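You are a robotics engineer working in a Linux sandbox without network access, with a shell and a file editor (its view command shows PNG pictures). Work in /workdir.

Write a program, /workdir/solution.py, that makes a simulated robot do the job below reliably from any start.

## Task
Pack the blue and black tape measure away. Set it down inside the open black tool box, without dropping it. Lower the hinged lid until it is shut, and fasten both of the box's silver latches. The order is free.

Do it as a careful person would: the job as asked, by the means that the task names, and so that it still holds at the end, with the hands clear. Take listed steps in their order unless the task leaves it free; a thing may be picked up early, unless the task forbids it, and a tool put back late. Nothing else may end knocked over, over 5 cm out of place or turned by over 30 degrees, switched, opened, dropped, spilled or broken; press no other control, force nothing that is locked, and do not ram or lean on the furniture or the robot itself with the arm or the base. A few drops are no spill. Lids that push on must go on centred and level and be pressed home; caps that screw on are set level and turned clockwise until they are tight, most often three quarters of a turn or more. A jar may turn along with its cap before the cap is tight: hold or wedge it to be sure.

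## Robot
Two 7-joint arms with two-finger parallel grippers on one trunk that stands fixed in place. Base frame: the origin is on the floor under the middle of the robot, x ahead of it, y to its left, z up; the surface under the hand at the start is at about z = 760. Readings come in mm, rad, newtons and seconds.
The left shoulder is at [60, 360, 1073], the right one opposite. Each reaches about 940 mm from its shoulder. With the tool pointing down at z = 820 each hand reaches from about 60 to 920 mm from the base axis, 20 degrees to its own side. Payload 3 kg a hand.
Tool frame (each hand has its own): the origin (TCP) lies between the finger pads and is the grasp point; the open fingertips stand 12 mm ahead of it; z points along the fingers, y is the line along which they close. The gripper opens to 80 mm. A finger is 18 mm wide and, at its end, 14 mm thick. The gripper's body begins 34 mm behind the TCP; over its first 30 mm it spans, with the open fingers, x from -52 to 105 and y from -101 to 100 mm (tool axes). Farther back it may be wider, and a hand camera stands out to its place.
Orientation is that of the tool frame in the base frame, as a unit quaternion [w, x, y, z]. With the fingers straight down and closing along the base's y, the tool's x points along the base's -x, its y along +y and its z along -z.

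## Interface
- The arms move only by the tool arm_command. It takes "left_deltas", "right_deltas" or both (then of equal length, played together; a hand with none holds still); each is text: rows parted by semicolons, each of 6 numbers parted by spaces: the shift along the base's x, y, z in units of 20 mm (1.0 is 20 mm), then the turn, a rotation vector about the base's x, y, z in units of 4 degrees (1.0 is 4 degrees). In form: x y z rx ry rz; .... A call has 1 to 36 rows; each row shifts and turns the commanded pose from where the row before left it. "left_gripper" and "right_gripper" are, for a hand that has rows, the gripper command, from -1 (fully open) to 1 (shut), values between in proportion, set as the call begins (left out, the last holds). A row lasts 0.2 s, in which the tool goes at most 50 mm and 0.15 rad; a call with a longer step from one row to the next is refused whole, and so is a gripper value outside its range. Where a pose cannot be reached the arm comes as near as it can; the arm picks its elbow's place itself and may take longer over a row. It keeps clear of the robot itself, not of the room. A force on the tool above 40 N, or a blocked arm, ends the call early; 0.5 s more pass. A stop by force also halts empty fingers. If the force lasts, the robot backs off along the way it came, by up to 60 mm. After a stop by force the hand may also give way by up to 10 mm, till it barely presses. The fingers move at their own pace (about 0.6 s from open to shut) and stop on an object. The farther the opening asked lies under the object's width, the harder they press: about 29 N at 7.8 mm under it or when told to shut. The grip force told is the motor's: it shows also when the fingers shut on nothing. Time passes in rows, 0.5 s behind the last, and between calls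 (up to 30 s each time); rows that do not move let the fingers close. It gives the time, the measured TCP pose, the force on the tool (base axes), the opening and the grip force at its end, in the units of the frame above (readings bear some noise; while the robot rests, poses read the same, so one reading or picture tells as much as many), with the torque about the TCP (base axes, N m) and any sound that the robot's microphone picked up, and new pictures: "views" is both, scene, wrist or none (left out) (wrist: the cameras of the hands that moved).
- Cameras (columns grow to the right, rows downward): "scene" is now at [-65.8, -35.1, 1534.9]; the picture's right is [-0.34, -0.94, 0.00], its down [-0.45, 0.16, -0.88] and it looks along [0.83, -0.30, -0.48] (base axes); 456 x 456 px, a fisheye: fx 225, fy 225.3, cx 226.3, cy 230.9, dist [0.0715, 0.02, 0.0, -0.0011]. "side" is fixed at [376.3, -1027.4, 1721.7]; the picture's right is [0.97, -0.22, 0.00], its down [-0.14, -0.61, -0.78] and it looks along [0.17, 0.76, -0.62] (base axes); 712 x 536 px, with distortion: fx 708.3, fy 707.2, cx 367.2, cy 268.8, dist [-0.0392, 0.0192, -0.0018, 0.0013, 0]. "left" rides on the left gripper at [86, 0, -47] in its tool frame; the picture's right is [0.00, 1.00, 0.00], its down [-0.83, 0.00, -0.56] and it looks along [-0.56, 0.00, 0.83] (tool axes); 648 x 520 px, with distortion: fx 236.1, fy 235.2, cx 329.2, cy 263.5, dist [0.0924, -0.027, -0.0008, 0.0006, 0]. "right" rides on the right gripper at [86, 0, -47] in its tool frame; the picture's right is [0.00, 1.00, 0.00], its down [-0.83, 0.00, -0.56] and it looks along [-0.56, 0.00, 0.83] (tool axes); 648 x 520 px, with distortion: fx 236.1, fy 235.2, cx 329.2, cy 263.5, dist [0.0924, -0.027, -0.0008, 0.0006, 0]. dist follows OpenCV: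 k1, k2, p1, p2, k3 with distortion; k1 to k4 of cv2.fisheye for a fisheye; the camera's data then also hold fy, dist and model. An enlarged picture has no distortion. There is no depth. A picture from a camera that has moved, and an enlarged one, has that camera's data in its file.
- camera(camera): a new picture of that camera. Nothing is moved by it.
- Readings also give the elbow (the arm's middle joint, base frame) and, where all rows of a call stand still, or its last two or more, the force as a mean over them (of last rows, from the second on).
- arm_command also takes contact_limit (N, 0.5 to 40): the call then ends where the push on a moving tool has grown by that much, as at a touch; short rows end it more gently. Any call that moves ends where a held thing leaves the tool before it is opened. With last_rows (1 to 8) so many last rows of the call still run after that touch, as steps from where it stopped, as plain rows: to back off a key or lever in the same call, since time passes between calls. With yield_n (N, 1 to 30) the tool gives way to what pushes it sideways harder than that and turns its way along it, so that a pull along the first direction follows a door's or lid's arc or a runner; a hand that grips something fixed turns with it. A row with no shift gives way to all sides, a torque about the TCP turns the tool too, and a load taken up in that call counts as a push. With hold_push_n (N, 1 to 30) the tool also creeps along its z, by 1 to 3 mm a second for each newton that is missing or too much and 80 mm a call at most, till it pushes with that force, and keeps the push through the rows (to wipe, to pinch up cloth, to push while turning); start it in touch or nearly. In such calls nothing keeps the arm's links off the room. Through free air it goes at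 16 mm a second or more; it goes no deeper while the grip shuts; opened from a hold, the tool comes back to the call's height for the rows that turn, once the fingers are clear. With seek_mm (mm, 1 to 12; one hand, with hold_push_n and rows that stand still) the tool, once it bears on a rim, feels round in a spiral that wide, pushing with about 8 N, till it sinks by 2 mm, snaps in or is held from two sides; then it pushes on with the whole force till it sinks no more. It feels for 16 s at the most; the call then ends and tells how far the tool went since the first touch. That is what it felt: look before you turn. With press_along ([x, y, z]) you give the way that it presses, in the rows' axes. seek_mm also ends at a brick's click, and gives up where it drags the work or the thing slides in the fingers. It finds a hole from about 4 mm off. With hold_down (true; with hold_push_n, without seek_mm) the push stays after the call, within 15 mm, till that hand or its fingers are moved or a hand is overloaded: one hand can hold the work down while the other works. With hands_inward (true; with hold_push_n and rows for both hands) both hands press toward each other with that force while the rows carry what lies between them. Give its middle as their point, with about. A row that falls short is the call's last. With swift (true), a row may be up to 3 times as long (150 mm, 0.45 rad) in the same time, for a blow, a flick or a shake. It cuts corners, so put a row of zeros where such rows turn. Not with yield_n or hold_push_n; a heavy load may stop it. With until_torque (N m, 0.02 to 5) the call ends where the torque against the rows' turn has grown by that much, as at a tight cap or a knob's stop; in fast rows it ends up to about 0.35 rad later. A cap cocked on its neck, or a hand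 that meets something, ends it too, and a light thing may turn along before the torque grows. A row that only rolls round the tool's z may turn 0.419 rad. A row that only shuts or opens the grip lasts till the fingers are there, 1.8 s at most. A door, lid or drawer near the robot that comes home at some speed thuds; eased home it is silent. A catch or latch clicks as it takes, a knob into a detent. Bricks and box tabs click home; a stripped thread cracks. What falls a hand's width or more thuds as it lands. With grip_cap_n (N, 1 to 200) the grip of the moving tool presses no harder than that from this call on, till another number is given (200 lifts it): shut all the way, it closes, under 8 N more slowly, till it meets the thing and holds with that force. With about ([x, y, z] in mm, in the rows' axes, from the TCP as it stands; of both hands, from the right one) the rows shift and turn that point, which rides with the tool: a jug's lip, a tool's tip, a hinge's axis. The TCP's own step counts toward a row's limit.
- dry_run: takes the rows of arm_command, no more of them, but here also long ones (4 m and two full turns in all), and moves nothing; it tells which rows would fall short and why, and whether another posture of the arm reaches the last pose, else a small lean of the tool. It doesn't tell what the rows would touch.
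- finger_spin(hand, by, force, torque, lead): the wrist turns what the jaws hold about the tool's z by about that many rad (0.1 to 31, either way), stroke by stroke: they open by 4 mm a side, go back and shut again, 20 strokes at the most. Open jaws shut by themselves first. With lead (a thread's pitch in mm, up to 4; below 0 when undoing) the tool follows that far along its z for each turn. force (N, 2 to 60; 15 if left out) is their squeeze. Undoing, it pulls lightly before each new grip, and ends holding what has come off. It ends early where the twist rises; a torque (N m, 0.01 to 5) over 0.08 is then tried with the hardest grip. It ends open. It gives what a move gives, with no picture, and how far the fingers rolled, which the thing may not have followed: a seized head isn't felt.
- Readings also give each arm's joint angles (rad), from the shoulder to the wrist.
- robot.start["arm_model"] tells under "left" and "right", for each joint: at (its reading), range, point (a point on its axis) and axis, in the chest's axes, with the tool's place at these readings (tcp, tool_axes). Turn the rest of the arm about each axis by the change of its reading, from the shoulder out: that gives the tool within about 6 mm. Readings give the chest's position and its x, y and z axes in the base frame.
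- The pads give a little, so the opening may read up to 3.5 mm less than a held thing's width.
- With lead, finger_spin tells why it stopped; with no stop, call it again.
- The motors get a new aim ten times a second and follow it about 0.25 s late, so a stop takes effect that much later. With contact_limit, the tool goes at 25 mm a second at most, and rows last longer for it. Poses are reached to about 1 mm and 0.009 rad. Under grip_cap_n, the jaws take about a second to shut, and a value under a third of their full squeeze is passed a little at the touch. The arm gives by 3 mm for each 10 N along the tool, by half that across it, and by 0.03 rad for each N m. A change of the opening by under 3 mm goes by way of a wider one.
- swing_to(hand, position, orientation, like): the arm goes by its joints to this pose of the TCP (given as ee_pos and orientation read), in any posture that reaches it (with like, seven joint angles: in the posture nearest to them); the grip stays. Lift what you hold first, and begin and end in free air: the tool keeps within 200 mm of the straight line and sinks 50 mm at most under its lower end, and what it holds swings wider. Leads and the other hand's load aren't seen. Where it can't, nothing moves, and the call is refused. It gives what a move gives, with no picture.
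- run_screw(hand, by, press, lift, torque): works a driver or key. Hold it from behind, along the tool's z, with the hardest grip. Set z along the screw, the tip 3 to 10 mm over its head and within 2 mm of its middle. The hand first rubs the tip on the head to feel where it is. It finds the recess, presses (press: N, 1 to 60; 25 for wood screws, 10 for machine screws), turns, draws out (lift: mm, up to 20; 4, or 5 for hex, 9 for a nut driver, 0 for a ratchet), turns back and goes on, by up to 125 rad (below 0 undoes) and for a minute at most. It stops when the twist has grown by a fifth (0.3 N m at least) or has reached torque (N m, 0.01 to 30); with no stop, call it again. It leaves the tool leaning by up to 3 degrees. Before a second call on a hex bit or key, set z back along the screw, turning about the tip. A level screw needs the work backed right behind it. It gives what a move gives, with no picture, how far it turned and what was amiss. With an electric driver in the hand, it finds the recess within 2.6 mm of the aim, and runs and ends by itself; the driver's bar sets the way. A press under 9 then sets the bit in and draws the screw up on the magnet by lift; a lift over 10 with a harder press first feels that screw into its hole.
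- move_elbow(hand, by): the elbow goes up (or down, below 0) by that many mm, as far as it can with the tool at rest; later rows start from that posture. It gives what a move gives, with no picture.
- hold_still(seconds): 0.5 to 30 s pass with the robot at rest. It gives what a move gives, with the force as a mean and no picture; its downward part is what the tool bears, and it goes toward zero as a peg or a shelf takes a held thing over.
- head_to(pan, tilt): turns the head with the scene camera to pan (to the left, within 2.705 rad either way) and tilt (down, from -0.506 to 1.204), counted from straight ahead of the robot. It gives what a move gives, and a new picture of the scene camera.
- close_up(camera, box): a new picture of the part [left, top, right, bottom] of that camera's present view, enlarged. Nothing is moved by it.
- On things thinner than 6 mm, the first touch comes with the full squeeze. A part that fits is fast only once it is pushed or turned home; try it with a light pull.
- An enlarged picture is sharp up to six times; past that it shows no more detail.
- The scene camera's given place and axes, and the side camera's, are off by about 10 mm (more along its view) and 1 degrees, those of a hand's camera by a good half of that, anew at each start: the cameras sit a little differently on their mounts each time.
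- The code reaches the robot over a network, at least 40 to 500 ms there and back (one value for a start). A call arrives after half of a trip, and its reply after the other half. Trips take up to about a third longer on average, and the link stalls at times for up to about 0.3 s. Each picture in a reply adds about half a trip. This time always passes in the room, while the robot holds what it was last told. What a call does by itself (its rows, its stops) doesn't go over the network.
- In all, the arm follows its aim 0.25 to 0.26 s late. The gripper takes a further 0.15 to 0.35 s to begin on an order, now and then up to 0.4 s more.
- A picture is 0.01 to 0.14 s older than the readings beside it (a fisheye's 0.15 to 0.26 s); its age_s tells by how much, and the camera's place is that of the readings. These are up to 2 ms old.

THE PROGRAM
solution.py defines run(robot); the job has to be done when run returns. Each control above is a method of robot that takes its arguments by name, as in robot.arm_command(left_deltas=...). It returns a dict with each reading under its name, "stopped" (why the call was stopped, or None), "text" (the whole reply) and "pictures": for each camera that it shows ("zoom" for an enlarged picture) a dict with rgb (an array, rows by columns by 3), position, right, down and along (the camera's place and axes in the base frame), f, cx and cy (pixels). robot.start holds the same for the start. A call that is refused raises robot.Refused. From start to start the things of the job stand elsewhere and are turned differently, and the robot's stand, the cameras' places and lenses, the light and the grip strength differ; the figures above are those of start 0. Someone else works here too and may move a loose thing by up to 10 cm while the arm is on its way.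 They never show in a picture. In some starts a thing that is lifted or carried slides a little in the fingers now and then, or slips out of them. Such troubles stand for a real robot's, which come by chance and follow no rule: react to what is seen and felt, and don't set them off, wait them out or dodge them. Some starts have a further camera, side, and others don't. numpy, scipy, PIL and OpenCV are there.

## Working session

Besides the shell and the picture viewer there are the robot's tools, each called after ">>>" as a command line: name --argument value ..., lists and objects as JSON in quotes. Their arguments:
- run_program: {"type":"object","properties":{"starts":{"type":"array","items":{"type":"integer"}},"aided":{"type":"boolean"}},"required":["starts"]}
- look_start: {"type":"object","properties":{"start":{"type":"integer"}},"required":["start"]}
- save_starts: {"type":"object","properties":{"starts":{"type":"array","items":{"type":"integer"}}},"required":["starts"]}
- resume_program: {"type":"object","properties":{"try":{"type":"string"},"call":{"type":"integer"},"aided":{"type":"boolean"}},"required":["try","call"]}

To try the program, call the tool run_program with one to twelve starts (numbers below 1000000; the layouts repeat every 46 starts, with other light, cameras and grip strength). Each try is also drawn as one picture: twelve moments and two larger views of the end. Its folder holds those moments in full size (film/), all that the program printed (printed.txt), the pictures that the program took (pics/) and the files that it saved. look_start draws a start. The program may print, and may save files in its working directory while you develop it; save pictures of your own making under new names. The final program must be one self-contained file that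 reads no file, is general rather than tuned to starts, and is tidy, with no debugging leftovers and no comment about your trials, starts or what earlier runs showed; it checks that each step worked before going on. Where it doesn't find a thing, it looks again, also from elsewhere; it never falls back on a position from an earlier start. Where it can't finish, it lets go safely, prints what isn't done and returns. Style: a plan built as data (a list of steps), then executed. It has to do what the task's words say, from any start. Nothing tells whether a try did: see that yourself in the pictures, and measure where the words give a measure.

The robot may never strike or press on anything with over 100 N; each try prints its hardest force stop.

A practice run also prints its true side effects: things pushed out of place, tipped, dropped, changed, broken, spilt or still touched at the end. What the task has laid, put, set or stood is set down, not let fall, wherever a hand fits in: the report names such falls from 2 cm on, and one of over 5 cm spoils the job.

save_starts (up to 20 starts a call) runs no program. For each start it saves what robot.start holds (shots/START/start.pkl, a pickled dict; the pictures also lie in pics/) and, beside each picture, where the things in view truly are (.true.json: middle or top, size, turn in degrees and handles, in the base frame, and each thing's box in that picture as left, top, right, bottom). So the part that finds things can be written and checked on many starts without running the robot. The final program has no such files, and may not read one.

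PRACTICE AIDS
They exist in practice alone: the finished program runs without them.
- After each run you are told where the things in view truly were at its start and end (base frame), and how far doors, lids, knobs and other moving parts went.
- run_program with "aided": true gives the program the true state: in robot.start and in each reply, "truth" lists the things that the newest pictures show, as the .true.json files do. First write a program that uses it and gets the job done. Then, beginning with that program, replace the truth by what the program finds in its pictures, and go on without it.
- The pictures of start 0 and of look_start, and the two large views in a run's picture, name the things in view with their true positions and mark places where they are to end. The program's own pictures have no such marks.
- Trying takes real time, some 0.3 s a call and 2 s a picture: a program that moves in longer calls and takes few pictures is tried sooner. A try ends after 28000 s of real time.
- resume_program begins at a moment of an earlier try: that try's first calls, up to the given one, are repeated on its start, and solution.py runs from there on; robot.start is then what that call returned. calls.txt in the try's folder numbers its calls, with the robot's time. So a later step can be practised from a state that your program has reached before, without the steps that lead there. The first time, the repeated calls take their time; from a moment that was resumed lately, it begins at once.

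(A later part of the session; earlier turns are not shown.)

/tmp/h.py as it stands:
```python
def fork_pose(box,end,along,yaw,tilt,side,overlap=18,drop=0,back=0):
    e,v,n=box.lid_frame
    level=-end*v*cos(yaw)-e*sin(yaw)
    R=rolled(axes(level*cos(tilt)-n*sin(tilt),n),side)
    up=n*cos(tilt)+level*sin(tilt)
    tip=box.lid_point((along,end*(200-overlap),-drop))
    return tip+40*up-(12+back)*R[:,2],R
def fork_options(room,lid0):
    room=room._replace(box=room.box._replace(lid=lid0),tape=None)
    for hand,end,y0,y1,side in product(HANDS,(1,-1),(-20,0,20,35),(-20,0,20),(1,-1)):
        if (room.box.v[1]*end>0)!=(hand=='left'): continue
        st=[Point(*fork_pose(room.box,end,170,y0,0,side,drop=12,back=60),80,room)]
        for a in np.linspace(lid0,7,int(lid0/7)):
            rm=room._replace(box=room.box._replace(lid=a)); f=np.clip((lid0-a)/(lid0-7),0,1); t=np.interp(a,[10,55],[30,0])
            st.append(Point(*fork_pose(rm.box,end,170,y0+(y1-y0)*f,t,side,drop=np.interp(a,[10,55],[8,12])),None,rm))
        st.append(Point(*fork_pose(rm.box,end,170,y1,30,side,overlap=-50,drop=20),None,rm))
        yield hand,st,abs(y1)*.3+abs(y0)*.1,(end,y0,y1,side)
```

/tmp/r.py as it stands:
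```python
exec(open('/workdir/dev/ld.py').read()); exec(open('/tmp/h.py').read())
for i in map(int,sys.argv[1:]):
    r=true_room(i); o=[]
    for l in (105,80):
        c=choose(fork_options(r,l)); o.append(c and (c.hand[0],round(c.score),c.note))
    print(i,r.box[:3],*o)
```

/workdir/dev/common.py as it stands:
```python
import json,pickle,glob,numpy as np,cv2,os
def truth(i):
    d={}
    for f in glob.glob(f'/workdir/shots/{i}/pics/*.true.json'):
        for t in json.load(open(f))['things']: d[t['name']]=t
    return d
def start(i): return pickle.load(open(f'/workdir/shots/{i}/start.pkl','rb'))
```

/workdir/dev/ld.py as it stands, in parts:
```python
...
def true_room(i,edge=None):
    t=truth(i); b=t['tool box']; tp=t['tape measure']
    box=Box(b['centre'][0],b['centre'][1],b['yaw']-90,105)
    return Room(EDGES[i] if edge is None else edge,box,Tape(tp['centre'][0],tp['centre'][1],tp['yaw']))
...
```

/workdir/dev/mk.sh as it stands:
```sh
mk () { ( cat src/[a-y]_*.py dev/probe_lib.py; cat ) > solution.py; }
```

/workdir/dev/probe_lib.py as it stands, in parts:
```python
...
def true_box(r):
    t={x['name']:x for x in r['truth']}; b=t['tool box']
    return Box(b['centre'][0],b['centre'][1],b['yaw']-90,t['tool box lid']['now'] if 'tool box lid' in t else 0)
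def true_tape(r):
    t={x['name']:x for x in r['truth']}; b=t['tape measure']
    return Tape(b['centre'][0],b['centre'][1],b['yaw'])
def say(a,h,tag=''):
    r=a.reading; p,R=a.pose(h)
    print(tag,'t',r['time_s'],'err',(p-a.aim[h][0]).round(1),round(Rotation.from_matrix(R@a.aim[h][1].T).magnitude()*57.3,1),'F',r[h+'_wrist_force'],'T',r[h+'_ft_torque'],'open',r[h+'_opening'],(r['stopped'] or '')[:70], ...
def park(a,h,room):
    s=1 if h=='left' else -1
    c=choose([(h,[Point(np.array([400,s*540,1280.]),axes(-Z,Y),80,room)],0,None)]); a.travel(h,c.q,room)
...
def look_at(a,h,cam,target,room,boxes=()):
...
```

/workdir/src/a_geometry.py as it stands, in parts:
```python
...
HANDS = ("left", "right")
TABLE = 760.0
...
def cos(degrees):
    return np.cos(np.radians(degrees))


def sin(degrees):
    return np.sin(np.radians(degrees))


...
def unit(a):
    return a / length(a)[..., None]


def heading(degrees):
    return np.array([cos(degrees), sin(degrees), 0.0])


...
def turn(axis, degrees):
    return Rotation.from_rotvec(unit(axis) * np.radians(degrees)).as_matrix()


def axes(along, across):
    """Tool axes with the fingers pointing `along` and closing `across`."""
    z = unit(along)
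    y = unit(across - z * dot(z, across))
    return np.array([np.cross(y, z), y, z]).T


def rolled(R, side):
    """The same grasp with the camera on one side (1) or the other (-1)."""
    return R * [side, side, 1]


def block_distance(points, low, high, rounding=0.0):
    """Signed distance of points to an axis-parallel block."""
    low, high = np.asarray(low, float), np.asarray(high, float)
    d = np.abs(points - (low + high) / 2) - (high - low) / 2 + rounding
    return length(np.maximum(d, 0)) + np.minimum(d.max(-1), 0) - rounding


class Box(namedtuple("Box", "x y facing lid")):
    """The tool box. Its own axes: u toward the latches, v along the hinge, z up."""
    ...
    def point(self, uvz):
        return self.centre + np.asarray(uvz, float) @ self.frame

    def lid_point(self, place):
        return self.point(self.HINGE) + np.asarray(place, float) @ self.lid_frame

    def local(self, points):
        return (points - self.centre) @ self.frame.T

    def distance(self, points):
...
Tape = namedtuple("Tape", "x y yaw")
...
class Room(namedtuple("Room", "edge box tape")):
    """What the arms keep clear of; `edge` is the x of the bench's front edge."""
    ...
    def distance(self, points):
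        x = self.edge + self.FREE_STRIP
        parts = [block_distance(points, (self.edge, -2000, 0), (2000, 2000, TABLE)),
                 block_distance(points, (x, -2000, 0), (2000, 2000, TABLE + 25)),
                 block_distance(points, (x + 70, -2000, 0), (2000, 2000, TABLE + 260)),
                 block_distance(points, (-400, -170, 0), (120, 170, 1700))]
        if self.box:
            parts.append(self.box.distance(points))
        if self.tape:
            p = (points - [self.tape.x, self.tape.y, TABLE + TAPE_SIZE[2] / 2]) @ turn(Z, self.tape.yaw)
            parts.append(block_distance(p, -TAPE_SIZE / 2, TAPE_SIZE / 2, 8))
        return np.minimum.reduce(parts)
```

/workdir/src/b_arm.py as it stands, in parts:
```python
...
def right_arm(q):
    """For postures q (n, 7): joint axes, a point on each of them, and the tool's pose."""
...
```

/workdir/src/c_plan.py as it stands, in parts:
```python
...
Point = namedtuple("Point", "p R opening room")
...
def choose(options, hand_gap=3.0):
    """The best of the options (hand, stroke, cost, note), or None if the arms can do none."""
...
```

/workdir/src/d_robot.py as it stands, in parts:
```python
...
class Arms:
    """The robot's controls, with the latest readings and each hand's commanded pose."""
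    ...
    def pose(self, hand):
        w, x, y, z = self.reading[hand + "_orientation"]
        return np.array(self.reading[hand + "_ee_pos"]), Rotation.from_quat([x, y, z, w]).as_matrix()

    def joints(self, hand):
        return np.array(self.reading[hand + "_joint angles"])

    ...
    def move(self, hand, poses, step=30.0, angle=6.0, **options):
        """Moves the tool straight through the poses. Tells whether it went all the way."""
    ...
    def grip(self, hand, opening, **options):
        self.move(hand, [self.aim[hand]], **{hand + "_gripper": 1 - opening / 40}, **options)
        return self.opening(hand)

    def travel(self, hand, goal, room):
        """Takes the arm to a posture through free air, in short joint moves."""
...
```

```bash
cd /workdir; sed -i 's/t=np.interp(a,\[10,55\],\[30,0\])/t=np.interp(a,[10,45],[22,0])/; s/drop=np.interp(a,\[10,55\],\[8,12\]))/drop=np.interp(a,[10,45],[5,12]),overlap=np.interp(a,[10,45],[13,18]))/; s/y1,30,side,overlap=-50/y1,22,side,overlap=-50/' /tmp/h.py; (python3 /tmp/r.py $(seq 0 2 45) > /tmp/a.txt & python3 /tmp/r.py $(seq 1 2 45) > /tmp/b.txt; wait); sort -n /tmp/a.txt /tmp/b.txt | sed 's/np.float64//g; s/\.0,/,/g; s/[(),]//g'
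```

```text
0 749 85 -178.0 None 'l' 133 -1 35 0 -1 13 60 0.28
1 677 40 -9.0 'l' 145 1 0 0 -1 13 60 0.4 'l' 143 1 0 0 -1 13 60 0.4
2 778 229 -188.0 None 'r' 122 1 20 0 1 13 60 0.17
3 703 10 -2.0 'l' 143 1 0 0 -1 13 60 0.4 'l' 144 1 0 0 -1 13 60 0.4
4 692 156 -171.0 'l' 128 -1 -20 0 -1 13 60 0.31 'l' 144 -1 0 0 -1 13 60 0.4
5 714 65 -182.0 None 'r' 143 1 0 0 1 13 60 0.4
6 686 -143 -161.0 'l' 142 -1 20 0 -1 13 60 0.4 'l' 142 -1 0 0 -1 13 56 0.4
7 604 0 2.0 'r' 138 -1 0 0 1 13 60 0.37 'l' 141 1 20 0 -1 13 60 0.4
8 761 118 -183.0 None 'r' 129 1 20 0 -1 13 60 0.25
9 750 50 -180.0 None 'r' 128 1 35 0 1 13 60 0.21
10 685 157 13.0 'l' 140 1 0 0 -1 13 60 0.39 'l' 141 1 20 0 -1 13 60 0.4
11 700 0 -180.0 None 'r' 143 1 0 0 1 13 60 0.4
12 736 198 -10.0 'r' 142 -1 0 0 1 13 60 0.4 'r' 143 -1 0 0 1 13 60 0.4
13 684 64 -162.0 'l' 142 -1 20 0 -1 13 60 0.4 'l' 142 -1 0 0 -1 13 60 0.4
14 696 233 8.0 'l' 144 1 0 0 -1 13 60 0.4 'l' 143 1 0 0 -1 13 60 0.4
15 705 173 -2.0 'l' 143 1 0 0 -1 13 60 0.39 'l' 143 1 0 0 -1 13 60 0.38
16 690 114 -190.0 'r' 144 1 0 0 1 13 60 0.4 'r' 143 1 20 0 1 13 60 0.4
17 740 19 -181.0 None 'r' 141 1 35 0 1 13 60 0.4
18 742 37 -7.0 'r' 140 -1 20 0 1 13 60 0.4 'r' 141 -1 20 0 1 13 60 0.4
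19 706 93 -176.0 None 'l' 143 -1 0 0 -1 13 60 0.4
20 614 155 -172.0 'l' 144 -1 0 0 -1 13 60 0.4 'r' 144 1 0 0 1 13 60 0.4
21 753 239 1.0 'r' 120 -1 0 0 1 13 60 0.14 'r' 122 -1 35 0 1 13 60 0.17
22 781 43 -183.0 None None
23 711 110 -1.0 'l' 143 1 0 0 -1 13 60 0.4 'l' 144 1 0 0 -1 13 60 0.4
24 768 151 -168.0 None 'l' 142 -1 20 0 -1 13 60 0.4
25 803 289 -185.0 None None
26 674 229 13.0 'l' 144 1 0 0 -1 13 60 0.4 'l' 142 1 0 0 -1 13 60 0.4
27 681 156 -5.0 'l' 144 1 0 0 -1 13 60 0.4 'l' 144 1 0 0 -1 13 60 0.4
28 737 204 0.0 'r' 140 -1 0 0 1 13 60 0.4 'r' 142 -1 0 0 1 13 60 0.4
29 678 -50 7.0 'r' 144 -1 0 0 1 13 60 0.4 'r' 143 -1 0 0 1 13 60 0.4
30 718 235 4.0 'l' 144 1 0 0 -1 13 60 0.4 'l' 143 1 0 0 -1 13 60 0.4
31 661 52 7.0 'r' 141 -1 0 0 1 13 60 0.4 'r' 144 -1 0 0 1 13 60 0.4
32 725 178 -193.0 'r' 140 1 0 0 1 13 60 0.35 'r' 142 1 20 0 1 13 60 0.4
33 681 103 -9.0 'l' 140 1 0 0 -1 13 60 0.35 'l' 141 1 0 0 -1 13 60 0.39
34 700 50 -180.0 None 'r' 143 1 0 0 1 13 60 0.4
35 650 -3 -179.0 'l' 137 -1 -20 0 -1 13 60 0.4 'r' 144 1 0 0 1 13 60 0.4
36 657 191 -182.0 'r' 132 1 -20 0 1 13 60 0.31 'r' 143 1 0 0 1 13 60 0.4
37 790 52 -183.0 None None
38 726 -45 -10.0 'r' 142 -1 20 0 1 13 60 0.4 'r' 141 -1 0 0 1 13 60 0.4
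39 726 -3 -193.0 'r' 141 1 0 0 1 13 60 0.4 'r' 143 1 20 0 1 13 60 0.4
40 706 204 3.0 'l' 144 1 0 0 -1 13 60 0.4 'l' 144 1 0 0 -1 13 60 0.4
41 698 97 -21.0 'r' 132 -1 20 0 1 13 52 0.34 'r' 141 -1 0 0 1 13 58 0.4
42 777 37 -185.0 None 'r' 134 1 35 0 1 13 60 0.3
43 718 35 -171.0 'l' 132 -1 -20 0 -1 13 60 0.35 'l' 143 -1 0 0 -1 13 60 0.4
44 682 -136 -14.0 'r' 136 -1 0 0 1 13 60 0.33 'r' 141 -1 35 0 1 13 60 0.4
45 705 -37 -185.0 None 'r' 144 1 0 0 1 13 60 0.4
```

```bash
cd /workdir; python3 - <<'E'
s=open('/tmp/h.py').read()
s=s.replace("for hand,end,y0,y1,side in product(HANDS,(1,-1),(-20,0,20,35),(-20,0,20),(1,-1)):","for hand,end,y0,y1,side,al in product(HANDS,(1,-1),(-20,0,20,35,50),(0,20),(1,-1),(140,180)):").replace(",170,",",al,").replace("back=60","back=45").replace("(end,y0,y1,side)","(end,y0,y1,side,al)")
open('/tmp/h.py','w').write(s)
E
sed -i 's/(105,80)/(105,85,77)/' /tmp/r.py; (python3 /tmp/r.py 0 2 8 22 42 24 34 > /tmp/a.txt & python3 /tmp/r.py 9 25 37 17 5 45 11 > /tmp/b.txt; wait); sort -n /tmp/a.txt /tmp/b.txt | sed 's/np.float64//g; s/\.0,/,/g; s/[(),]//g'
```

```text
0 749 85 -178.0 None None 'l' 142 -1 35 0 -1 180 13 60 0.4
2 778 229 -188.0 None None 'r' 133 1 20 0 1 180 13 60 0.28
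5 714 65 -182.0 None 'r' 143 1 20 0 1 180 13 60 0.4 'r' 144 1 0 0 1 180 13 60 0.4
8 761 118 -183.0 None None 'r' 139 1 35 0 1 180 13 60 0.37
9 750 50 -180.0 None None 'r' 141 1 35 0 1 180 13 60 0.4
11 700 0 -180.0 None 'r' 142 1 20 0 1 180 13 60 0.4 'r' 144 1 0 0 1 180 13 60 0.4
17 740 19 -181.0 None 'r' 119 1 20 0 1 180 13 60 0.17 'r' 143 1 20 0 1 180 13 60 0.4
22 781 43 -183.0 None None 'r' 133 1 35 0 1 180 13 60 0.29
24 768 151 -168.0 None 'l' 139 -1 35 0 -1 140 13 60 0.38 'l' 142 -1 0 0 -1 180 13 60 0.4
25 803 289 -185.0 None None None
34 700 50 -180.0 None 'r' 142 1 20 0 1 140 13 60 0.4 'l' 144 -1 0 0 -1 180 13 60 0.4
37 790 52 -183.0 None None 'r' 118 1 20 0 1 180 13 60 0.17
42 777 37 -185.0 None None 'r' 141 1 35 0 1 180 13 60 0.39
45 705 -37 -185.0 None 'r' 143 1 0 0 1 180 13 60 0.4 'r' 143 1 0 0 1 140 13 60 0.4
```

```bash
cd /workdir; cat > /tmp/h.py <<'E'
def fork_pose(box,spot,yaw,tilt,side,overlap=18,drop=0,back=0):
    e,v,n=box.lid_frame
    inward=-e if spot[1]==0 else -np.sign(spot[1])*v
    level=turn(n,yaw)@inward
    R=rolled(axes(level*cos(tilt)-n*sin(tilt),n),side)
    up=n*cos(tilt)+level*sin(tilt)
    tip=box.lid_point((*spot,-drop))+overlap*inward
    return tip+40*up-(12+back)*R[:,2],R
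def fork_options(room,lid0,spots):
    room=room._replace(box=room.box._replace(lid=lid0),tape=None)
    for hand,spot,y0,y1,side,t0 in product(HANDS,spots,(-35,-20,0,20,35),(-20,0,20),(1,-1),(0,-12)):
        st=[Point(*fork_pose(room.box,spot,y0,t0,side,drop=12,back=45),80,room)]
        for a in np.linspace(lid0,7,int(lid0/7)):
            rm=room._replace(box=room.box._replace(lid=a)); f=np.clip((lid0-a)/(lid0-7),0,1); t=np.interp(a,[10,45,60],[22,0,t0])
            st.append(Point(*fork_pose(rm.box,spot,y0+(y1-y0)*f,t,side,drop=np.interp(a,[10,45],[5,12]),overlap=np.interp(a,[10,45,60],[13,18,18-t0*1.3])),None,rm))
        st.append(Point(*fork_pose(rm.box,spot,y1,22,side,overlap=-50,drop=20),None,rm))
        yield hand,st,abs(y1)*.3+abs(y0)*.1+abs(t0)*.5,(spot,y0,y1,side,t0)
E
cat > /tmp/r.py <<'E'
exec(open('/workdir/dev/ld.py').read()); exec(open('/tmp/h.py').read())
for i in map(int,sys.argv[1:]):
    r=true_room(i); o=[]
    for l in (105,90,78):
        c=choose(fork_options(r,l,[(210,0)])); o.append(c and (c.hand[0],round(c.score),c.note)); o.append('|')
    print(i,r.box[:3],*o)
E
(python3 /tmp/r.py 0 2 8 22 42 24 34 20 4 > /tmp/a.txt & python3 /tmp/r.py 9 25 37 17 5 45 11 35 6 > /tmp/b.txt; wait); sort -n /tmp/a.txt /tmp/b.txt | sed 's/np.float64//g; s/\.0,/,/g; s/[(),]//g'
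```

```text
0 749 85 -178.0 None | None | 'l' 127 210 0 0 0 1 -12 11 60 0.29 |
2 778 229 -188.0 None | None | 'l' 112 210 0 0 0 1 -12 11 60 0.14 |
4 692 156 -171.0 None | 'l' 114 210 0 0 0 1 -12 11 60 0.16 | 'l' 140 210 0 0 0 1 0 11 60 0.4 |
5 714 65 -182.0 None | None | 'l' 133 210 0 0 0 1 -12 11 60 0.4 |
6 686 -143 -161.0 None | None | 'r' 117 210 0 0 0 -1 0 11 60 0.13 |
8 761 118 -183.0 None | None | 'l' 125 210 0 0 0 1 -12 11 60 0.28 |
9 750 50 -180.0 None | None | None |
11 700 0 -180.0 None | None | 'r' 130 210 0 0 0 -1 -12 11 56 0.36 |
17 740 19 -181.0 None | None | None |
20 614 155 -172.0 None | 'l' 135 210 0 0 0 1 0 11 60 0.34 | 'l' 131 210 0 0 0 1 0 11 60 0.31 |
22 781 43 -183.0 None | None | None |
24 768 151 -168.0 None | None | 'l' 132 210 0 0 0 1 -12 11 60 0.34 |
25 803 289 -185.0 None | None | None |
34 700 50 -180.0 None | None | 'l' 133 210 0 0 0 1 -12 11 60 0.4 |
35 650 -3 -179.0 None | None | 'l' 133 210 0 0 0 1 -12 11 60 0.4 |
37 790 52 -183.0 None | None | None |
42 777 37 -185.0 None | None | None |
45 705 -37 -185.0 None | None | 'r' 134 210 0 0 0 -1 -12 11 60 0.4 |
```

```bash
cd /workdir; sed -i 's/(-35,-20,0,20,35),(-20,0,20),(1,-1),(0,-12)/(-50,-35,-20,0,20,35,50),(-20,0,20),(1,-1),(0,-12)/; s/back=45/back=40-t0/' /tmp/h.py; sed -i 's/(105,90,78)/(80,74)/; s/\[(210,0)\]/[(180,200),(180,-200),(140,200),(140,-200)]/' /tmp/r.py;  (python3 /tmp/r.py 2 22 42  > /tmp/a.txt & python3 /tmp/r.py 9 25 37  > /tmp/b.txt; wait); sort -n /tmp/a.txt /tmp/b.txt | sed 's/np.float64//g; s/\.0,/,/g; s/[(),]//g'
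```

```text
2 778 229 -188.0 'r' 132 180 200 0 0 1 -12 13 60 0.33 | 'r' 139 180 200 -20 0 1 0 13 60 0.36 |
9 750 50 -180.0 'r' 138 180 200 0 0 1 -12 13 60 0.4 | 'r' 143 180 200 -20 0 1 0 13 60 0.4 |
22 781 43 -183.0 'r' 136 180 200 -20 0 1 -12 13 60 0.4 | 'r' 141 180 200 -35 0 1 0 13 60 0.4 |
25 803 289 -185.0 None | None |
37 790 52 -183.0 'r' 135 180 200 -20 0 1 -12 13 60 0.39 | 'r' 137 180 200 -35 0 1 0 13 60 0.35 |
42 777 37 -185.0 'r' 136 180 200 0 0 1 -12 13 60 0.4 | 'r' 142 180 200 -20 0 1 0 13 60 0.4 |
```

```bash
cd /workdir; . dev/mk.sh; mk <<'E'
def run(robot):
    a=Arms(robot); box=Box(753,239,1,105); room=Room(599,box,Tape(745,-411,77))
    lp=box.lid_point; print(a.joints('right'))
    old=a.call
    def call(c,**k):
        print(c,np.array(k['like']),np.array(k['position']),right_arm(np.array([k['like']]))[1][0,3:5].round())
        r=old(c,**k); print('   got',a.joints('right')); return r
    a.call=call
    try: look_at(a,'right',lp((106,-300,90)),lp((106,0,70)),room)
    except Failed as e: print(e)
E
```

```text
(no output)
```

>>> resume_program --try "runs/016_start21" --call 18 --aided true

```text
start 21: the program ran to its end; ended at 37 s after 6 calls; force stops 0; side effects: none; picture: runs/017_start21/film.png
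truly, at the start (base frame, mm): tape measure middle [745.0, -411.0, 793.0], turned 77.0 degrees; tool box middle [753.0, 239.0, 821.0], turned 91.0 degrees; tool box lid middle [578.0, 236.0, 978.0], turned to 105.0 degrees (shut 0.0, open 105.0); left tool box latch middle [890.0, 129.0, 855.0], turned to 90.0 degrees (shut 0.0, open 90.0); right tool box latch middle [886.0, 353.0, 855.0], turned to 90.0 degrees (shut 0.0, open 90.0)
truly, at the end (base frame, mm): tape measure middle [745.0, -411.0, 793.0], turned 77.0 degrees; tool box middle [753.0, 239.0, 821.0], turned 91.0 degrees; tool box lid middle [578.0, 236.0, 978.0], turned to 105.0 degrees (shut 0.0, open 105.0); left tool box latch middle [890.0, 129.0, 855.0], turned to 90.0 degrees (shut 0.0, open 90.0); right tool box latch middle [886.0, 353.0, 855.0], turned to 90.0 degrees (shut 0.0, open 90.0)
truly, parts that move: tool box lid turns from 0 (shut) to 105 (open) degrees: 105 at the start, 105 to 105 on the way, 105 at the end; left tool box latch turns from 0 (shut) to 90 (open) degrees: 90 at the start, 90 to 90 on the way, 90 at the end; right tool box latch turns from 0 (shut) to 90 (open) degrees: 90 at the start, 90 to 90 on the way, 90 at the end; parts scale tare button slides from 0 (shut) to 2 (open) mm: -0 at the start, -0 to -0 on the way, -0 at the end; bend key slides from 0 (shut) to 5 (open) mm: -0 at the start, -0 to -0 on the way, -0 at the end; gauge slider slides from 0 (shut) to 98 (open) mm: 0 at the start, 0 to 0 on the way, 0 at the end
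[-0.06  1.22  1.69  1.95 -2.32  1.74  1.69]
look (30, (21, 60, np.float64(0.4)))
swing_to [-0.12  1.35  1.69  1.97 -1.82  1.73  1.66] [419.91 159.92 986.37] [[ 374. -315. 1151.]
 [ 338.   75. 1178.]]
   got [-0.12  1.38  1.7   1.98 -1.84  1.76  1.66]
swing_to [-0.18  1.49  1.69  1.99 -1.32  1.73  1.64] [321.23 116.87 933.88] [[ 384. -334. 1109.]
 [ 366.   57. 1146.]]
   got [-0.19  1.4   1.64  2.   -1.26  1.65  1.62]
swing_to [-0.23  1.62  1.69  2.02 -0.82  1.72  1.62] [227.8   80.23 963.08] [[ 386. -353. 1067.]
 [ 388.   37. 1115.]]
   got [-0.25  1.51  1.64  2.03 -0.75  1.65  1.57]
swing_to [-0.42  1.39  1.52  2.14 -0.26  1.64  1.22] [205.89  12.44 992.18] [[ 378. -413. 1126.]
 [ 409.  -24. 1082.]]
   got [-0.42  1.32  1.5   2.14 -0.21  1.62  1.17]
swing_to [-0.6   1.26  1.39  2.25  0.24  1.62  0.88] [ 216.98  -21.32 1036.23] [[ 358. -465. 1155.]
 [ 429.  -96. 1042.]]
   got [-0.59  1.21  1.38  2.25  0.27  1.63  0.84]
swing_to [-0.35  1.05  1.02  2.25  0.94  1.69  0.77] [ 237.32   35.65 1021.9 ] [[ 362. -396. 1192.]
 [ 405.  -93.  946.]]
swing_to was refused: it found no way there; nothing moved
```

```bash
cd /workdir; sed -i 's/(-400, -170, 0), (120, 170, 1700))\]/(-400, -200, 0), (230, 200, 1700))]/' src/a_geometry.py; . dev/mk.sh; ( cat /tmp/h.py; cat <<'E'
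def run(robot):
    a=Arms(robot); box=true_box(robot.start); room=Room(581,box,true_tape(robot.start))
    park(a,'left',room); park(a,'right',room)
    c=choose(o for o in fork_options(room,105,[(180,200),(180,-200)]) if o[3][4]==0 and o[3][2]==0); print(c.hand,c.note,c.q); h=c.hand
    a.travel(h,c.q,room); say(a,h,'entry')
    a.move(h,c.stroke[1:2],contact_limit=8,views='both'); say(a,h,'in')
    a.move(h,c.stroke[2:8],step=15,views='both'); say(a,h,'mid')
    a.move(h,c.stroke[8:-1],step=12,views='both'); say(a,h,'low')
    out=box.v*np.sign(c.note[0][0][1])
    for k in range(5):
        p,R=a.aim[h]
        a.move(h,[(p+out*4,R)],step=.8,hold_push_n=4,press_along=[0,0,-1],views='both'); a.aim[h]=a.pose(h); say(a,h,'wedge')
        p,R=a.pose(h); print('   tip',box.local(p+12*R[:,2]-40*R[:,1]*np.sign(R[2,1])))
    print(a.reading['text'])
    p,R=a.pose(h); a.move(h,[(p+out*50,R)],views='both'); say(a,h,'out')
E
) | mk
```

```text
(no output)
```

>>> run_program --starts '[28]' --aided true

```text
start 28: the program ran to its end; ended at 48 s after 18 calls; force stops 0; side effects: tool box was pushed out of place; tool box is still touched; tool box lid is still touched; picture: runs/018_start28/film.png
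truly, at the start (base frame, mm): tape measure middle [783.0, -402.0, 793.0], turned -15.0 degrees; tool box middle [737.0, 204.0, 821.0], turned 90.0 degrees; tool box lid middle [562.0, 202.0, 978.0], turned to 105.0 degrees (shut 0.0, open 105.0); left tool box latch middle [873.0, 93.0, 855.0], turned to 90.0 degrees (shut 0.0, open 90.0); right tool box latch middle [871.0, 317.0, 855.0], turned to 90.0 degrees (shut 0.0, open 90.0)
truly, at the end (base frame, mm): tape measure middle [783.0, -402.0, 793.0], turned -15.0 degrees; tool box middle [745.0, 144.0, 821.0], turned 88.0 degrees; tool box lid middle [744.0, 144.0, 936.0], turned to 5.3 degrees (shut 0.0, open 105.0); left tool box latch middle [876.0, 27.0, 855.0], turned to 90.0 degrees (shut 0.0, open 90.0); right tool box latch middle [884.0, 251.0, 855.0], turned to 90.0 degrees (shut 0.0, open 90.0); gauge slider middle [1057.0, -54.0, 920.0], slid to 0.0 (shut 0.0, open 98.0); height gauge middle [1007.0, -83.0, 858.0], turned -90.0 degrees; sanding block middle [1000.0, 105.0, 775.0], turned -2.0 degrees; angle bracket middle [918.0, 220.0, 787.0], turned -87.0 degrees; parts scale middle [980.0, -350.0, 769.0], turned -90.0 degrees; parts scale tare button middle [894.0, -405.0, 779.0], slid to -0.0 (shut 0.0, open 2.0); angle bracket middle [1048.0, 220.0, 787.0], turned -94.0 degrees; aluminium blank middle [1219.0, -41.0, 783.0], turned -90.0 degrees; aluminium blank middle [1217.0, -215.0, 783.0], turned -90.0 degrees
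truly, parts that move: tool box lid turns from 0 (shut) to 105 (open) degrees: 105 at the start, 5.3 to 105 on the way, 5.3 at the end; left tool box latch turns from 0 (shut) to 90 (open) degrees: 90 at the start, 90 to 90 on the way, 90 at the end; right tool box latch turns from 0 (shut) to 90 (open) degrees: 90 at the start, 90 to 90 on the way, 90 at the end; parts scale tare button slides from 0 (shut) to 2 (open) mm: -0 at the start, -0 to -0 on the way, -0 at the end; bend key slides from 0 (shut) to 5 (open) mm: -0 at the start, -0 to -0 on the way, -0 at the end; belt run key slides from 0 (shut) to 5 (open) mm: -0 at the start, -0 to -0 on the way, -0 at the end; belt stop key slides from 0 (shut) to 5 (open) mm: -0 at the start, -0 to -0 on the way, -0 at the end; control switch turns from -45 (shut) to 45 (open) degrees: 45 at the start, 45 to 45 on the way, 45 at the end
=[737.0, 204.0, 821.0]/90.0/0 lid=105.0 L=90.0 R=90.0 tape=[783.0, -402.0, 793.0]/-15.0/1 
mid t 30.8 err [-0.3  2.1 -0.9] 0.3 F [0.4, 0.0, 1.0] T [-0.01, 0.05, -0.01] open 79.9  box=[737.0, 204.0, 821.0]/90.0/0 lid=64.9 L=90.0 R=90.0 tape=[783.0, -402.0, 793.0]/-15.0/1 
low t 35.3 err [ 0.2 -0.6 -0.3] 0.3 F [0.4, -0.2, -3.6] T [0.07, -0.03, 0.04] open 79.9  box=[737.0, 204.0, 821.0]/90.0/0 lid=6.7 L=90.0 R=90.0 tape=[783.0, -402.0, 793.0]/-15.0/1 
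wedge t 37.5 err [0. 0. 0.] 0.0 F [1.1, 3.7, 5.6] T [0.14, -0.02, 0.02] open 78.2  box=[737.0, 204.0, 821.0]/90.0/0 lid=5.3 L=90.0 R=90.0 tape=[783.0, -402.0, 793.0]/-15.0/1 
   tip [  73.71 -188.25  895.62]
wedge t 39.7 err [0. 0. 0.] 0.0 F [1.3, 6.0, 4.4] T [0.26, 0.02, -0.02] open 78.3  box=[737.0, 203.0, 821.0]/90.0/0 lid=5.3 L=90.0 R=90.0 tape=[783.0, -402.0, 793.0]/-15.0/1 
   tip [  73.02 -189.96  895.58]
wedge t 41.9 err [0. 0. 0.] 0.0 F [-0.3, 7.0, 4.1] T [0.33, 0.07, -0.05] open 78.3  box=[737.0, 200.0, 821.0]/90.0/0 lid=5.3 L=90.0 R=90.0 tape=[783.0, -402.0, 793.0]/-15.0/1 
   tip [  72.12 -193.69  895.97]
wedge t 44.0 err [0. 0. 0.] 0.0 F [-0.7, 6.9, 4.5] T [0.35, 0.09, -0.04] open 78.3  box=[738.0, 197.0, 821.0]/90.0/0 lid=5.3 L=90.0 R=90.0 tape=[783.0, -402.0, 793.0]/-15.0/1 
   tip [  72.01 -197.39  896.17]
wedge t 46.3 err [0. 0. 0.] 0.0 F [-1.2, 7.0, 3.2] T [0.34, 0.09, -0.06] open 78.3  box=[738.0, 194.0, 821.0]/90.0/0 lid=5.3 L=90.0 R=90.0 tape=[783.0, -402.0, 793.0]/-15.0/1 
   tip [  72.11 -200.79  896.37]
time_s: 46.3
left_ee_pos: [400.4, 539.6, 1279.9]
left_orientation: [-0.001, 0.002, 1.0, 0.0]
left_wrist_force: [-0.1, 0.7, 0.9]
left_ft_torque: [0.0, 0.0, 0.01]
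left_opening: 80.0
left_grip_force: 0.1
left_joint angles: [0.154, -0.588, -0.436, 2.033, -0.237, 1.651, -0.239]
left_elbow: [-43.5, 411.7, 1376.9]
right_ee_pos: [804.1, 6.5, 937.7]
right_orientation: [0.049, -0.035, 0.824, 0.564]
right_wrist_force: [-1.2, 7.0, 3.2]
right_ft_torque: [0.34, 0.09, -0.06]
right_opening: 78.3
right_grip_force: 0.0
right_joint angles: [-0.086, 1.11, 0.658, 1.138, 0.819, 0.857, -0.449]
right_elbow: [372.5, -335.2, 1156.0]
right joints allow a turn about the tool's z of: [2.618, -3.665]
chest position: [-0.3, 0.3, 1072.9]
chest axes: [[1.0, 0.0, 0.0001], [0.0, 1.0, -0.0002], [-0.0001, 0.0002, 1.0]]
head pan, tilt: [-0.024, 0.92]
out t 47.8 err [ 1.5 -2.8 -0.3] 0.4 F [0.5, 5.8, 7.0] T [0.31, 0.07, -0.11] open 77.8  box=[745.0, 144.0, 821.0]/88.0/0 lid=5.3 L=90.0 R=90.0 tape=[783.0, -402.0, 793.0]/-15.0/1
```

```bash
cd /workdir; cat runs/018_start28/calls.txt | tr '\n' ';'; . dev/mk.sh; ( cat /tmp/h.py; cat <<'E'
def run(robot):
    a=Arms(robot); box=Box(737,204,0,7); h='right'; out=-box.v
    def tip():
        p,R=a.pose(h); return box.local(p+12*R[:,2]-40*R[:,1]*np.sign(R[2,1]))
    print(tip())
    def go(d,**k):
        p,R=a.aim[h]; a.move(h,[(p+d,R)]*3,step=1,views='wrist',**k); say(a,h,str(tip())); print('      ',a.reading.get(h+'_mean force'))
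    for k in range(4): go(out*2.5)
    for k in range(8): go(out*.7-Z*2)
    go(out*20)
E
) | mk
```

```text
1 2.6 s swing_to;2 4.2 s swing_to;3 6.5 s swing_to;4 13.4 s swing_to;5 15.1 s swing_to;6 17.4 s swing_to;7 20.1 s swing_to;8 22.0 s swing_to;9 24.7 s swing_to;10 27.1 s arm_command;11 30.8 s arm_command;12 35.3 s arm_command;13 37.5 s arm_command;14 39.7 s arm_command;15 41.9 s arm_command;16 44.0 s arm_command;17 46.3 s arm_command;18 47.8 s arm_command;
```

>>> resume_program --try "runs/018_start28" --call 12 --aided true

```text
start 28: the program ran to its end; ended at 64 s after 13 calls; force stops 0; side effects: none; picture: runs/019_start28/film.png
truly, at the start (base frame, mm): tape measure middle [783.0, -402.0, 793.0], turned -15.0 degrees; tool box middle [737.0, 204.0, 821.0], turned 90.0 degrees; tool box lid middle [562.0, 202.0, 978.0], turned to 105.0 degrees (shut 0.0, open 105.0); left tool box latch middle [873.0, 93.0, 855.0], turned to 90.0 degrees (shut 0.0, open 90.0); right tool box latch middle [871.0, 317.0, 855.0], turned to 90.0 degrees (shut 0.0, open 90.0)
truly, at the end (base frame, mm): tape measure middle [783.0, -402.0, 793.0], turned -15.0 degrees; tool box middle [737.0, 204.0, 821.0], turned 90.0 degrees; tool box lid middle [740.0, 204.0, 926.0], turned to -0.0 degrees (shut 0.0, open 105.0); left tool box latch middle [873.0, 93.0, 855.0], turned to 90.0 degrees (shut 0.0, open 90.0); right tool box latch middle [871.0, 317.0, 855.0], turned to 90.0 degrees (shut 0.0, open 90.0); gauge slider middle [1057.0, -54.0, 920.0], slid to 0.0 (shut 0.0, open 98.0); height gauge middle [1007.0, -83.0, 858.0], turned -90.0 degrees; sanding block middle [1000.0, 105.0, 775.0], turned -2.0 degrees; angle bracket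 middle [918.0, 220.0, 787.0], turned -87.0 degrees; angle bracket middle [1048.0, 220.0, 787.0], turned -94.0 degrees; parts scale middle [980.0, -350.0, 769.0], turned -90.0 degrees; aluminium blank middle [1219.0, -41.0, 783.0], turned -90.0 degrees; channel bracket middle [920.0, 360.0, 775.0], turned -93.0 degrees; parts scale tare button middle [894.0, -405.0, 779.0], slid to -0.0 (shut 0.0, open 2.0); steel blank middle [1218.0, 133.0, 783.0], turned -90.0 degrees
truly, parts that move: tool box lid turns from 0 (shut) to 105 (open) degrees: 105 at the start, -0 to 105 on the way, -0 at the end; left tool box latch turns from 0 (shut) to 90 (open) degrees: 90 at the start, 90 to 90 on the way, 90 at the end; right tool box latch turns from 0 (shut) to 90 (open) degrees: 90 at the start, 90 to 90 on the way, 90 at the end; parts scale tare button slides from 0 (shut) to 2 (open) mm: -0 at the start, -0 to -0 on the way, -0 at the end; bend key slides from 0 (shut) to 5 (open) mm: -0 at the start, -0 to -0 on the way, -0 at the end; belt run key slides from 0 (shut) to 5 (open) mm: -0 at the start, -0 to -0 on the way, -0 at the end; belt stop key slides from 0 (shut) to 5 (open) mm: -0 at the start, -0 to -0 on the way, -0 at the end; control switch turns from -45 (shut) to 45 (open) degrees: 45 at the start, 45 to 45 on the way, 45 at the end
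rr [ 0.1  0.7 -1. ] 0.2 F [0.4, 0.2, -3.6] T [0.0, 0.08, -0.01] open 79.9  box=[737.0, 204.0, 821.0]/90.0/0 lid=5.9 L=90.0 R=90.0 tape=[783.0, -402.0, 793.0]/-15.0/1 
       [0.47, 0.39, -3.14]
[  73.28 -196.14  900.43] t 41.6 err [-0.1  0.7 -1. ] 0.2 F [-0.6, 0.1, -3.3] T [0.02, 0.03, 0.0] open 79.9  box=[737.0, 204.0, 821.0]/90.0/0 lid=5.6 L=90.0 R=90.0 tape=[783.0, -402.0, 793.0]/-15.0/1 
       [0.01, 0.11, -3.37]
[  72.78 -196.94  898.73] t 43.6 err [-0.6  0.6 -0.7] 0.2 F [0.7, 0.0, -3.5] T [-0.05, 0.02, -0.03] open 79.9  box=[737.0, 204.0, 821.0]/90.0/0 lid=5.0 L=90.0 R=90.0 tape=[783.0, -402.0, 793.0]/-15.0/1 
       [0.13, 0.06, -2.96]
[  73.51 -197.78  896.52] t 45.7 err [ 0.2  0.5 -0.9] 0.2 F [-0.9, -0.1, -3.2] T [-0.01, 0.08, 0.0] open 79.9  box=[737.0, 204.0, 821.0]/90.0/0 lid=4.3 L=90.0 R=90.0 tape=[783.0, -402.0, 793.0]/-15.0/1 
       [-0.66, 0.1, -3.13]
[  73.67 -199.16  895.04] t 47.7 err [ 0.3 -0.1 -0.4] 0.0 F [0.1, -2.5, -3.5] T [-0.04, 0.06, -0.02] open 79.9  box=[737.0, 204.0, 821.0]/90.0/0 lid=3.6 L=90.0 R=90.0 tape=[783.0, -402.0, 793.0]/-15.0/1 
       [0.01, -0.99, -3.02]
[  73.27 -199.26  892.14] t 49.7 err [-0.1  0.5 -1.3] 0.0 F [-0.3, -0.7, -3.7] T [-0.04, 0.06, 0.0] open 79.9  box=[737.0, 204.0, 821.0]/90.0/0 lid=2.7 L=90.0 R=90.0 tape=[783.0, -402.0, 793.0]/-15.0/1 
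       [0.15, -0.83, -3.18]
[  72.77 -199.76  890.44] t 51.7 err [-0.6  0.7 -1. ] 0.0 F [0.9, -0.4, -3.8] T [-0.01, 0.06, 0.0] open 79.9  box=[737.0, 204.0, 821.0]/90.0/0 lid=2.1 L=90.0 R=90.0 tape=[783.0, -402.0, 793.0]/-15.0/1 
       [-0.21, -1.26, -3.4]
[  72.33 -200.25  889.04] t 53.7 err [-1.1  0.9 -0.4] 0.1 F [0.4, -1.0, 0.2] T [0.01, 0.01, -0.01] open 79.9  box=[737.0, 204.0, 821.0]/90.0/0 lid=-0.0 L=90.0 R=90.0 tape=[783.0, -402.0, 793.0]/-15.0/1 click
       [-0.07, -0.13, -0.3]
[  73.13 -200.45  886.74] t 55.7 err [-0.3  1.4 -0.7] 0.1 F [-0.3, 0.1, -0.5] T [0.02, -0.01, -0.03] open 79.9  box=[737.0, 204.0, 821.0]/90.0/0 lid=-0.0 L=90.0 R=90.0 tape=[783.0, -402.0, 793.0]/-15.0/1 
       [-0.3, 0.15, -0.1]
[  72.33 -201.25  884.44] t 57.8 err [-1.1  1.3 -1. ] 0.1 F [-0.5, 0.0, -0.1] T [0.0, 0.01, -0.03] open 79.9  box=[737.0, 204.0, 821.0]/90.0/0 lid=-0.0 L=90.0 R=90.0 tape=[783.0, -402.0, 793.0]/-15.0/1 
       [0.24, 0.33, -0.07]
[  72.93 -221.55  884.14] t 63.2 err [-0.5  1.  -1.3] 0.1 F [-0.6, 0.7, 0.0] T [0.04, 0.01, 0.0] open 79.9  box=[737.0, 204.0, 821.0]/90.0/0 lid=-0.0 L=90.0 R=90.0 tape=[783.0, -402.0, 793.0]/-15.0/1 
       [0.11, -0.2, -0.06]
```

```bash
cd /workdir; . dev/mk.sh; ( cat <<'E'
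def run(robot):
    a=Arms(robot); box=Box(737,204,0,0); room=Room(581,box,Tape(783,-402,-15)); h='right'
    p,R=a.aim[h]; a.move(h,[(p-box.v*40+Z*60,R)]); park(a,h,room)
    h='left'
    def hp(b,side,up=0): return b.point((0,0,958+up)),rolled(axes(-Z,b.u),side)
    b1=box._replace(x=660); opts=[]
    for side in (1,-1):
        st=[Point(*hp(box,side,60),80,room),Point(*hp(box,side),None,room)]
        for f in range(0,181,15):
            b=b1._replace(facing=-f); st.append(Point(*hp(b,side),None,room._replace(box=b)))
        opts.append((h,st,0,side))
    c=choose(opts); print(c.note,c.q,c.end)
    a.travel(h,c.q,room); a.move(h,c.stroke[1:2],contact_limit=6,views='both'); say(a,h,'down')
    a.grip(h,0); say(a,h,'grip')
    a.move(h,c.stroke[2:3],step=10,views='both'); say(a,h,'drag')
    for k in range(3,7):
        a.move(h,c.stroke[k:k+1],angle=3,views='both'); say(a,h,'turn %d'%(15*k-30))
E
) | mk
```

```text
(no output)
```

>>> resume_program --try "runs/019_start28" --call 25 --aided true

```text
start 28: the program ran to its end; ended at 96 s after 15 calls; force stops 0; side effects: tool box was pushed out of place; tool box lid is still touched; picture: runs/020_start28/film.png
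truly, at the start (base frame, mm): tape measure middle [783.0, -402.0, 793.0], turned -15.0 degrees; tool box middle [737.0, 204.0, 821.0], turned 90.0 degrees; tool box lid middle [562.0, 202.0, 978.0], turned to 105.0 degrees (shut 0.0, open 105.0); left tool box latch middle [873.0, 93.0, 855.0], turned to 90.0 degrees (shut 0.0, open 90.0); right tool box latch middle [871.0, 317.0, 855.0], turned to 90.0 degrees (shut 0.0, open 90.0)
truly, at the end (base frame, mm): tape measure middle [783.0, -402.0, 793.0], turned -15.0 degrees; tool box middle [660.0, 204.0, 821.0], turned 42.0 degrees; tool box lid middle [661.0, 202.0, 927.0], turned to 0.1 degrees (shut 0.0, open 105.0); left tool box latch middle [666.0, 29.0, 855.0], turned to 90.0 degrees (shut 0.0, open 90.0); right tool box latch middle [833.0, 177.0, 855.0], turned to 90.0 degrees (shut 0.0, open 90.0); angle bracket middle [918.0, 220.0, 787.0], turned -87.0 degrees; channel bracket middle [920.0, 360.0, 775.0], turned -93.0 degrees; sanding block middle [1000.0, 105.0, 775.0], turned -2.0 degrees; channel bracket middle [920.0, 500.0, 775.0], turned -85.0 degrees; angle bracket middle [1048.0, 220.0, 787.0], turned -94.0 degrees
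truly, parts that move: tool box lid turns from 0 (shut) to 105 (open) degrees: 105 at the start, -0 to 105 on the way, 0.1 at the end; left tool box latch turns from 0 (shut) to 90 (open) degrees: 90 at the start, 90 to 90 on the way, 90 at the end; right tool box latch turns from 0 (shut) to 90 (open) degrees: 90 at the start, 90 to 90 on the way, 90 at the end; gauge slider slides from 0 (shut) to 98 (open) mm: 0 at the start, 0 to 0 on the way, 0 at the end; parts scale tare button slides from 0 (shut) to 2 (open) mm: -0 at the start, -0 to -0 on the way, -0 at the end
(-1, (24, 60, np.float64(0.08))) [-0.19  0.56  0.53  1.5  -0.3   1.17  1.96] [-0.69  0.63  1.08  1.88 -0.65  1.03 -0.91]
down t 81.7 err [-0.3  0.8 -1.8] 0.2 F [0.3, 0.3, -1.2] T [-0.04, -0.03, 0.02] open 80.0  box=[737.0, 204.0, 821.0]/90.0/0 lid=-0.0 L=90.0 R=90.0 tape=[783.0, -402.0, 793.0]/-15.0/1 
grip t 83.9 err [-0.2  0.7 -1.5] 0.3 F [1.0, -0.2, 1.0] T [0.05, 0.04, 0.1] open 21.9  box=[737.0, 204.0, 821.0]/90.0/0 lid=-0.0 L=90.0 R=90.0 tape=[783.0, -402.0, 793.0]/-15.0/1 
drag t 86.3 err [ 1.6  1.  -1.9] 0.4 F [3.7, -1.0, 0.2] T [0.01, -0.29, 0.07] open 21.9  box=[662.0, 204.0, 821.0]/90.0/0 lid=-0.0 L=90.0 R=90.0 tape=[783.0, -402.0, 793.0]/-15.0/1 
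turn 15 t 88.5 err [-0.3  0.2 -1.7] 0.5 F [0.3, -1.5, -2.0] T [0.21, 0.09, 0.4] open 24.7  box=[660.0, 203.0, 821.0]/84.0/0 lid=0.0 L=90.0 R=90.0 tape=[783.0, -402.0, 793.0]/-15.0/1 
turn 30 t 90.7 err [ 0.2  0.1 -1.5] 0.5 F [0.1, -0.7, -3.1] T [-0.02, 0.01, 0.37] open 25.0  box=[660.0, 203.0, 821.0]/70.0/0 lid=0.1 L=90.0 R=90.0 tape=[783.0, -402.0, 793.0]/-15.0/1 
turn 45 t 93.0 err [ 0.2 -0.6 -1.9] 0.7 F [0.6, -1.3, -0.7] T [-0.03, -0.02, 0.3] open 24.9  box=[660.0, 203.0, 821.0]/56.0/0 lid=-0.0 L=90.0 R=90.0 tape=[783.0, -402.0, 793.0]/-15.0/1 
turn 60 t 95.2 err [ 0.3  0.4 -1.6] 0.6 F [-0.6, 0.3, -3.2] T [0.03, 0.04, 0.29] open 25.5  box=[660.0, 204.0, 821.0]/42.0/0 lid=0.1 L=90.0 R=90.0 tape=[783.0, -402.0, 793.0]/-15.0/1
```

```bash
cd /workdir; python3 -c "
import cv2; print(cv2.__version__, hasattr(cv2,'SIFT_create'))
import sys; sys.path.insert(0,'dev')
from common import *
p=start(3)['pictures']['left']; print({k:v for k,v in p.items() if k!='rgb'})"
python3 - <<'E'
s=open('/workdir/src/a_geometry.py').read()
s=s.replace("""        if self.box:
            parts.append(self.box.distance(points))
""","""        if self.box:
            parts.append(self.box.distance(points))
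        else:
            parts.append(block_distance(points, (330, -2000, 0), (2000, 2000, TABLE + 340)))
""").replace("""`edge` is the x of the bench's front edge.\"\"\"""","""`edge` is the x of the bench's front edge.

    As long as the box is not found, all the space that it could take up is kept clear of.
    \"\"\"""")
open('/workdir/src/a_geometry.py','w').write(s)
E
cat > /tmp/v.py <<'E'
CAMERA_PLACE = np.array([86.0, 0.0, -47.0])
CAMERA_AXES = turn(Y, -34.2) @ turn(Z, 90)
def viewing_pose(eye, target, roll):
    along = unit(target - eye)
    R = axes(along, turn(Z, roll) @ -X) @ CAMERA_AXES.T
    return eye - R @ CAMERA_PLACE, R
SURVEY=[((400,-500,1330),(720,-250,760),0),((640,-560,1270),(720,-150,760),70),((740,-300,1330),(720,-150,760),130),((690,-40,1310),(720,-100,760),45),((480,-120,1300),(720,-250,760),-45)]
E
python3 - <<'E'
exec(open('/workdir/dev/ld.py').read()); exec(open('/tmp/v.py').read())
print(CAMERA_AXES.T)
room=Room(500,None,None); q=None
for e,t,r in SURVEY:
    p,R=viewing_pose(np.array(e,float),np.array(t,float),r); c=choose([('right',[Point(p,R,80,room)],0,0)]); print(p,R[:,2],c and (c.q,c.note))
E
```

```text
4.12.0 True
{'position': array([ 445.9,  201.7, 1333. ]), 'right': array([8.e-04, 1.e+00, 8.e-04]), 'down': array([ 0.8269, -0.0012,  0.5622]), 'along': array([ 5.622e-01,  2.000e-04, -8.269e-01]), 'f': 236.1, 'cx': 329.2, 'cy': 263.5, 'fy': 235.2, 'dist': array([ 0.0924, -0.027 , -0.0008,  0.0006,  0.    ]), 'model': 'radial', 'age_s': 0.025}
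[[ 0.    1.    0.  ]
 [-0.83  0.   -0.56]
 [-0.56  0.    0.83]]
[ 400.11 -460.64 1240.25] [ 0.88  0.19 -0.44] (array([-0.04, -1.2 , -0.31,  2.92,  0.46,  0.43, -3.53]), (0, (111, 60, np.float64(0.12))))
[ 635.33 -537.32 1174.77] [ 0.29  0.91 -0.29] (array([ 0.05,  0.4 , -0.83,  1.68,  1.38,  1.94,  1.16]), (0, (39, 60, np.float64(0.4))))
[ 766.14 -310.38 1236.12] [-0.39  0.62 -0.68] None
[ 662.99  -80.9  1225.13] [ 0.44  0.31 -0.84] (array([-1.01,  0.39,  1.6 ,  1.83, -0.46,  0.77, -3.25]), (0, (108, 60, np.float64(0.4))))
[ 488.03 -108.28 1203.03] [ 0.66 -0.56 -0.5 ] None
```

```bash
cd /workdir; cat > /tmp/v.py <<'E'
CAMERA_PLACE = np.array([86.0, 0.0, -47.0])
CAMERA_AXES = turn(Y, -34.2) @ turn(Z, 90)
def viewing_pose(eye, target, roll):
    R = axes(target - eye, heading(roll)) @ CAMERA_AXES.T
    return eye - R @ CAMERA_PLACE, R
SURVEY=[((330,-520,1330),(720,-330,760),15),((560,-580,1290),(740,-150,760),85),((730,-330,1290),(730,-200,760),130),((680,-80,1300),(760,-150,760),-70),((460,-60,1300),(740,-200,760),-30)]
E
python3 - <<'E'
exec(open('/workdir/dev/ld.py').read()); exec(open('/tmp/v.py').read())
room=Room(500,None,None); q=None
for e,t,r in SURVEY:
    p,R=viewing_pose(np.array(e,float),np.array(t,float),r); c=choose([('right',[Point(p,R,80,room)],0,0)]); print(p,R[:,2],c and (c.q,c.note))
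E
```

```text
[ 413.19 -491.24 1286.91] [ 0.    0.15 -0.99] (array([ 0.29, -0.59, -0.49,  2.  , -0.12,  1.69, -0.4 ]), (0, (168, 60, np.float64(0.4))))
[ 578.03 -491.61 1251.69] [ 0.26  0.06 -0.96] (array([ 0.1 , -0.25, -0.35,  1.93,  0.04,  1.19, -1.75]), (0, (128, 60, np.float64(0.4))))
[ 700.77 -276.37 1213.36] [ 0.37 -0.22 -0.9 ] (array([-0.97,  0.2 ,  1.27,  1.72, -0.56,  1.1 , -1.78]), (0, (94, 60, np.float64(0.4))))
[ 707.08 -132.75 1221.96] [-0.06  0.42 -0.91] (array([-0.22,  0.47,  0.63,  1.19,  0.16,  1.48,  1.53]), (0, (106, 59, np.float64(0.4))))
[ 532.25  -99.59 1246.92] [-0.05  0.07 -1.  ] (array([-1.  ,  0.55,  1.85,  1.66, -0.45,  1.62,  1.39]), (0, (133, 60, np.float64(0.4))))
```

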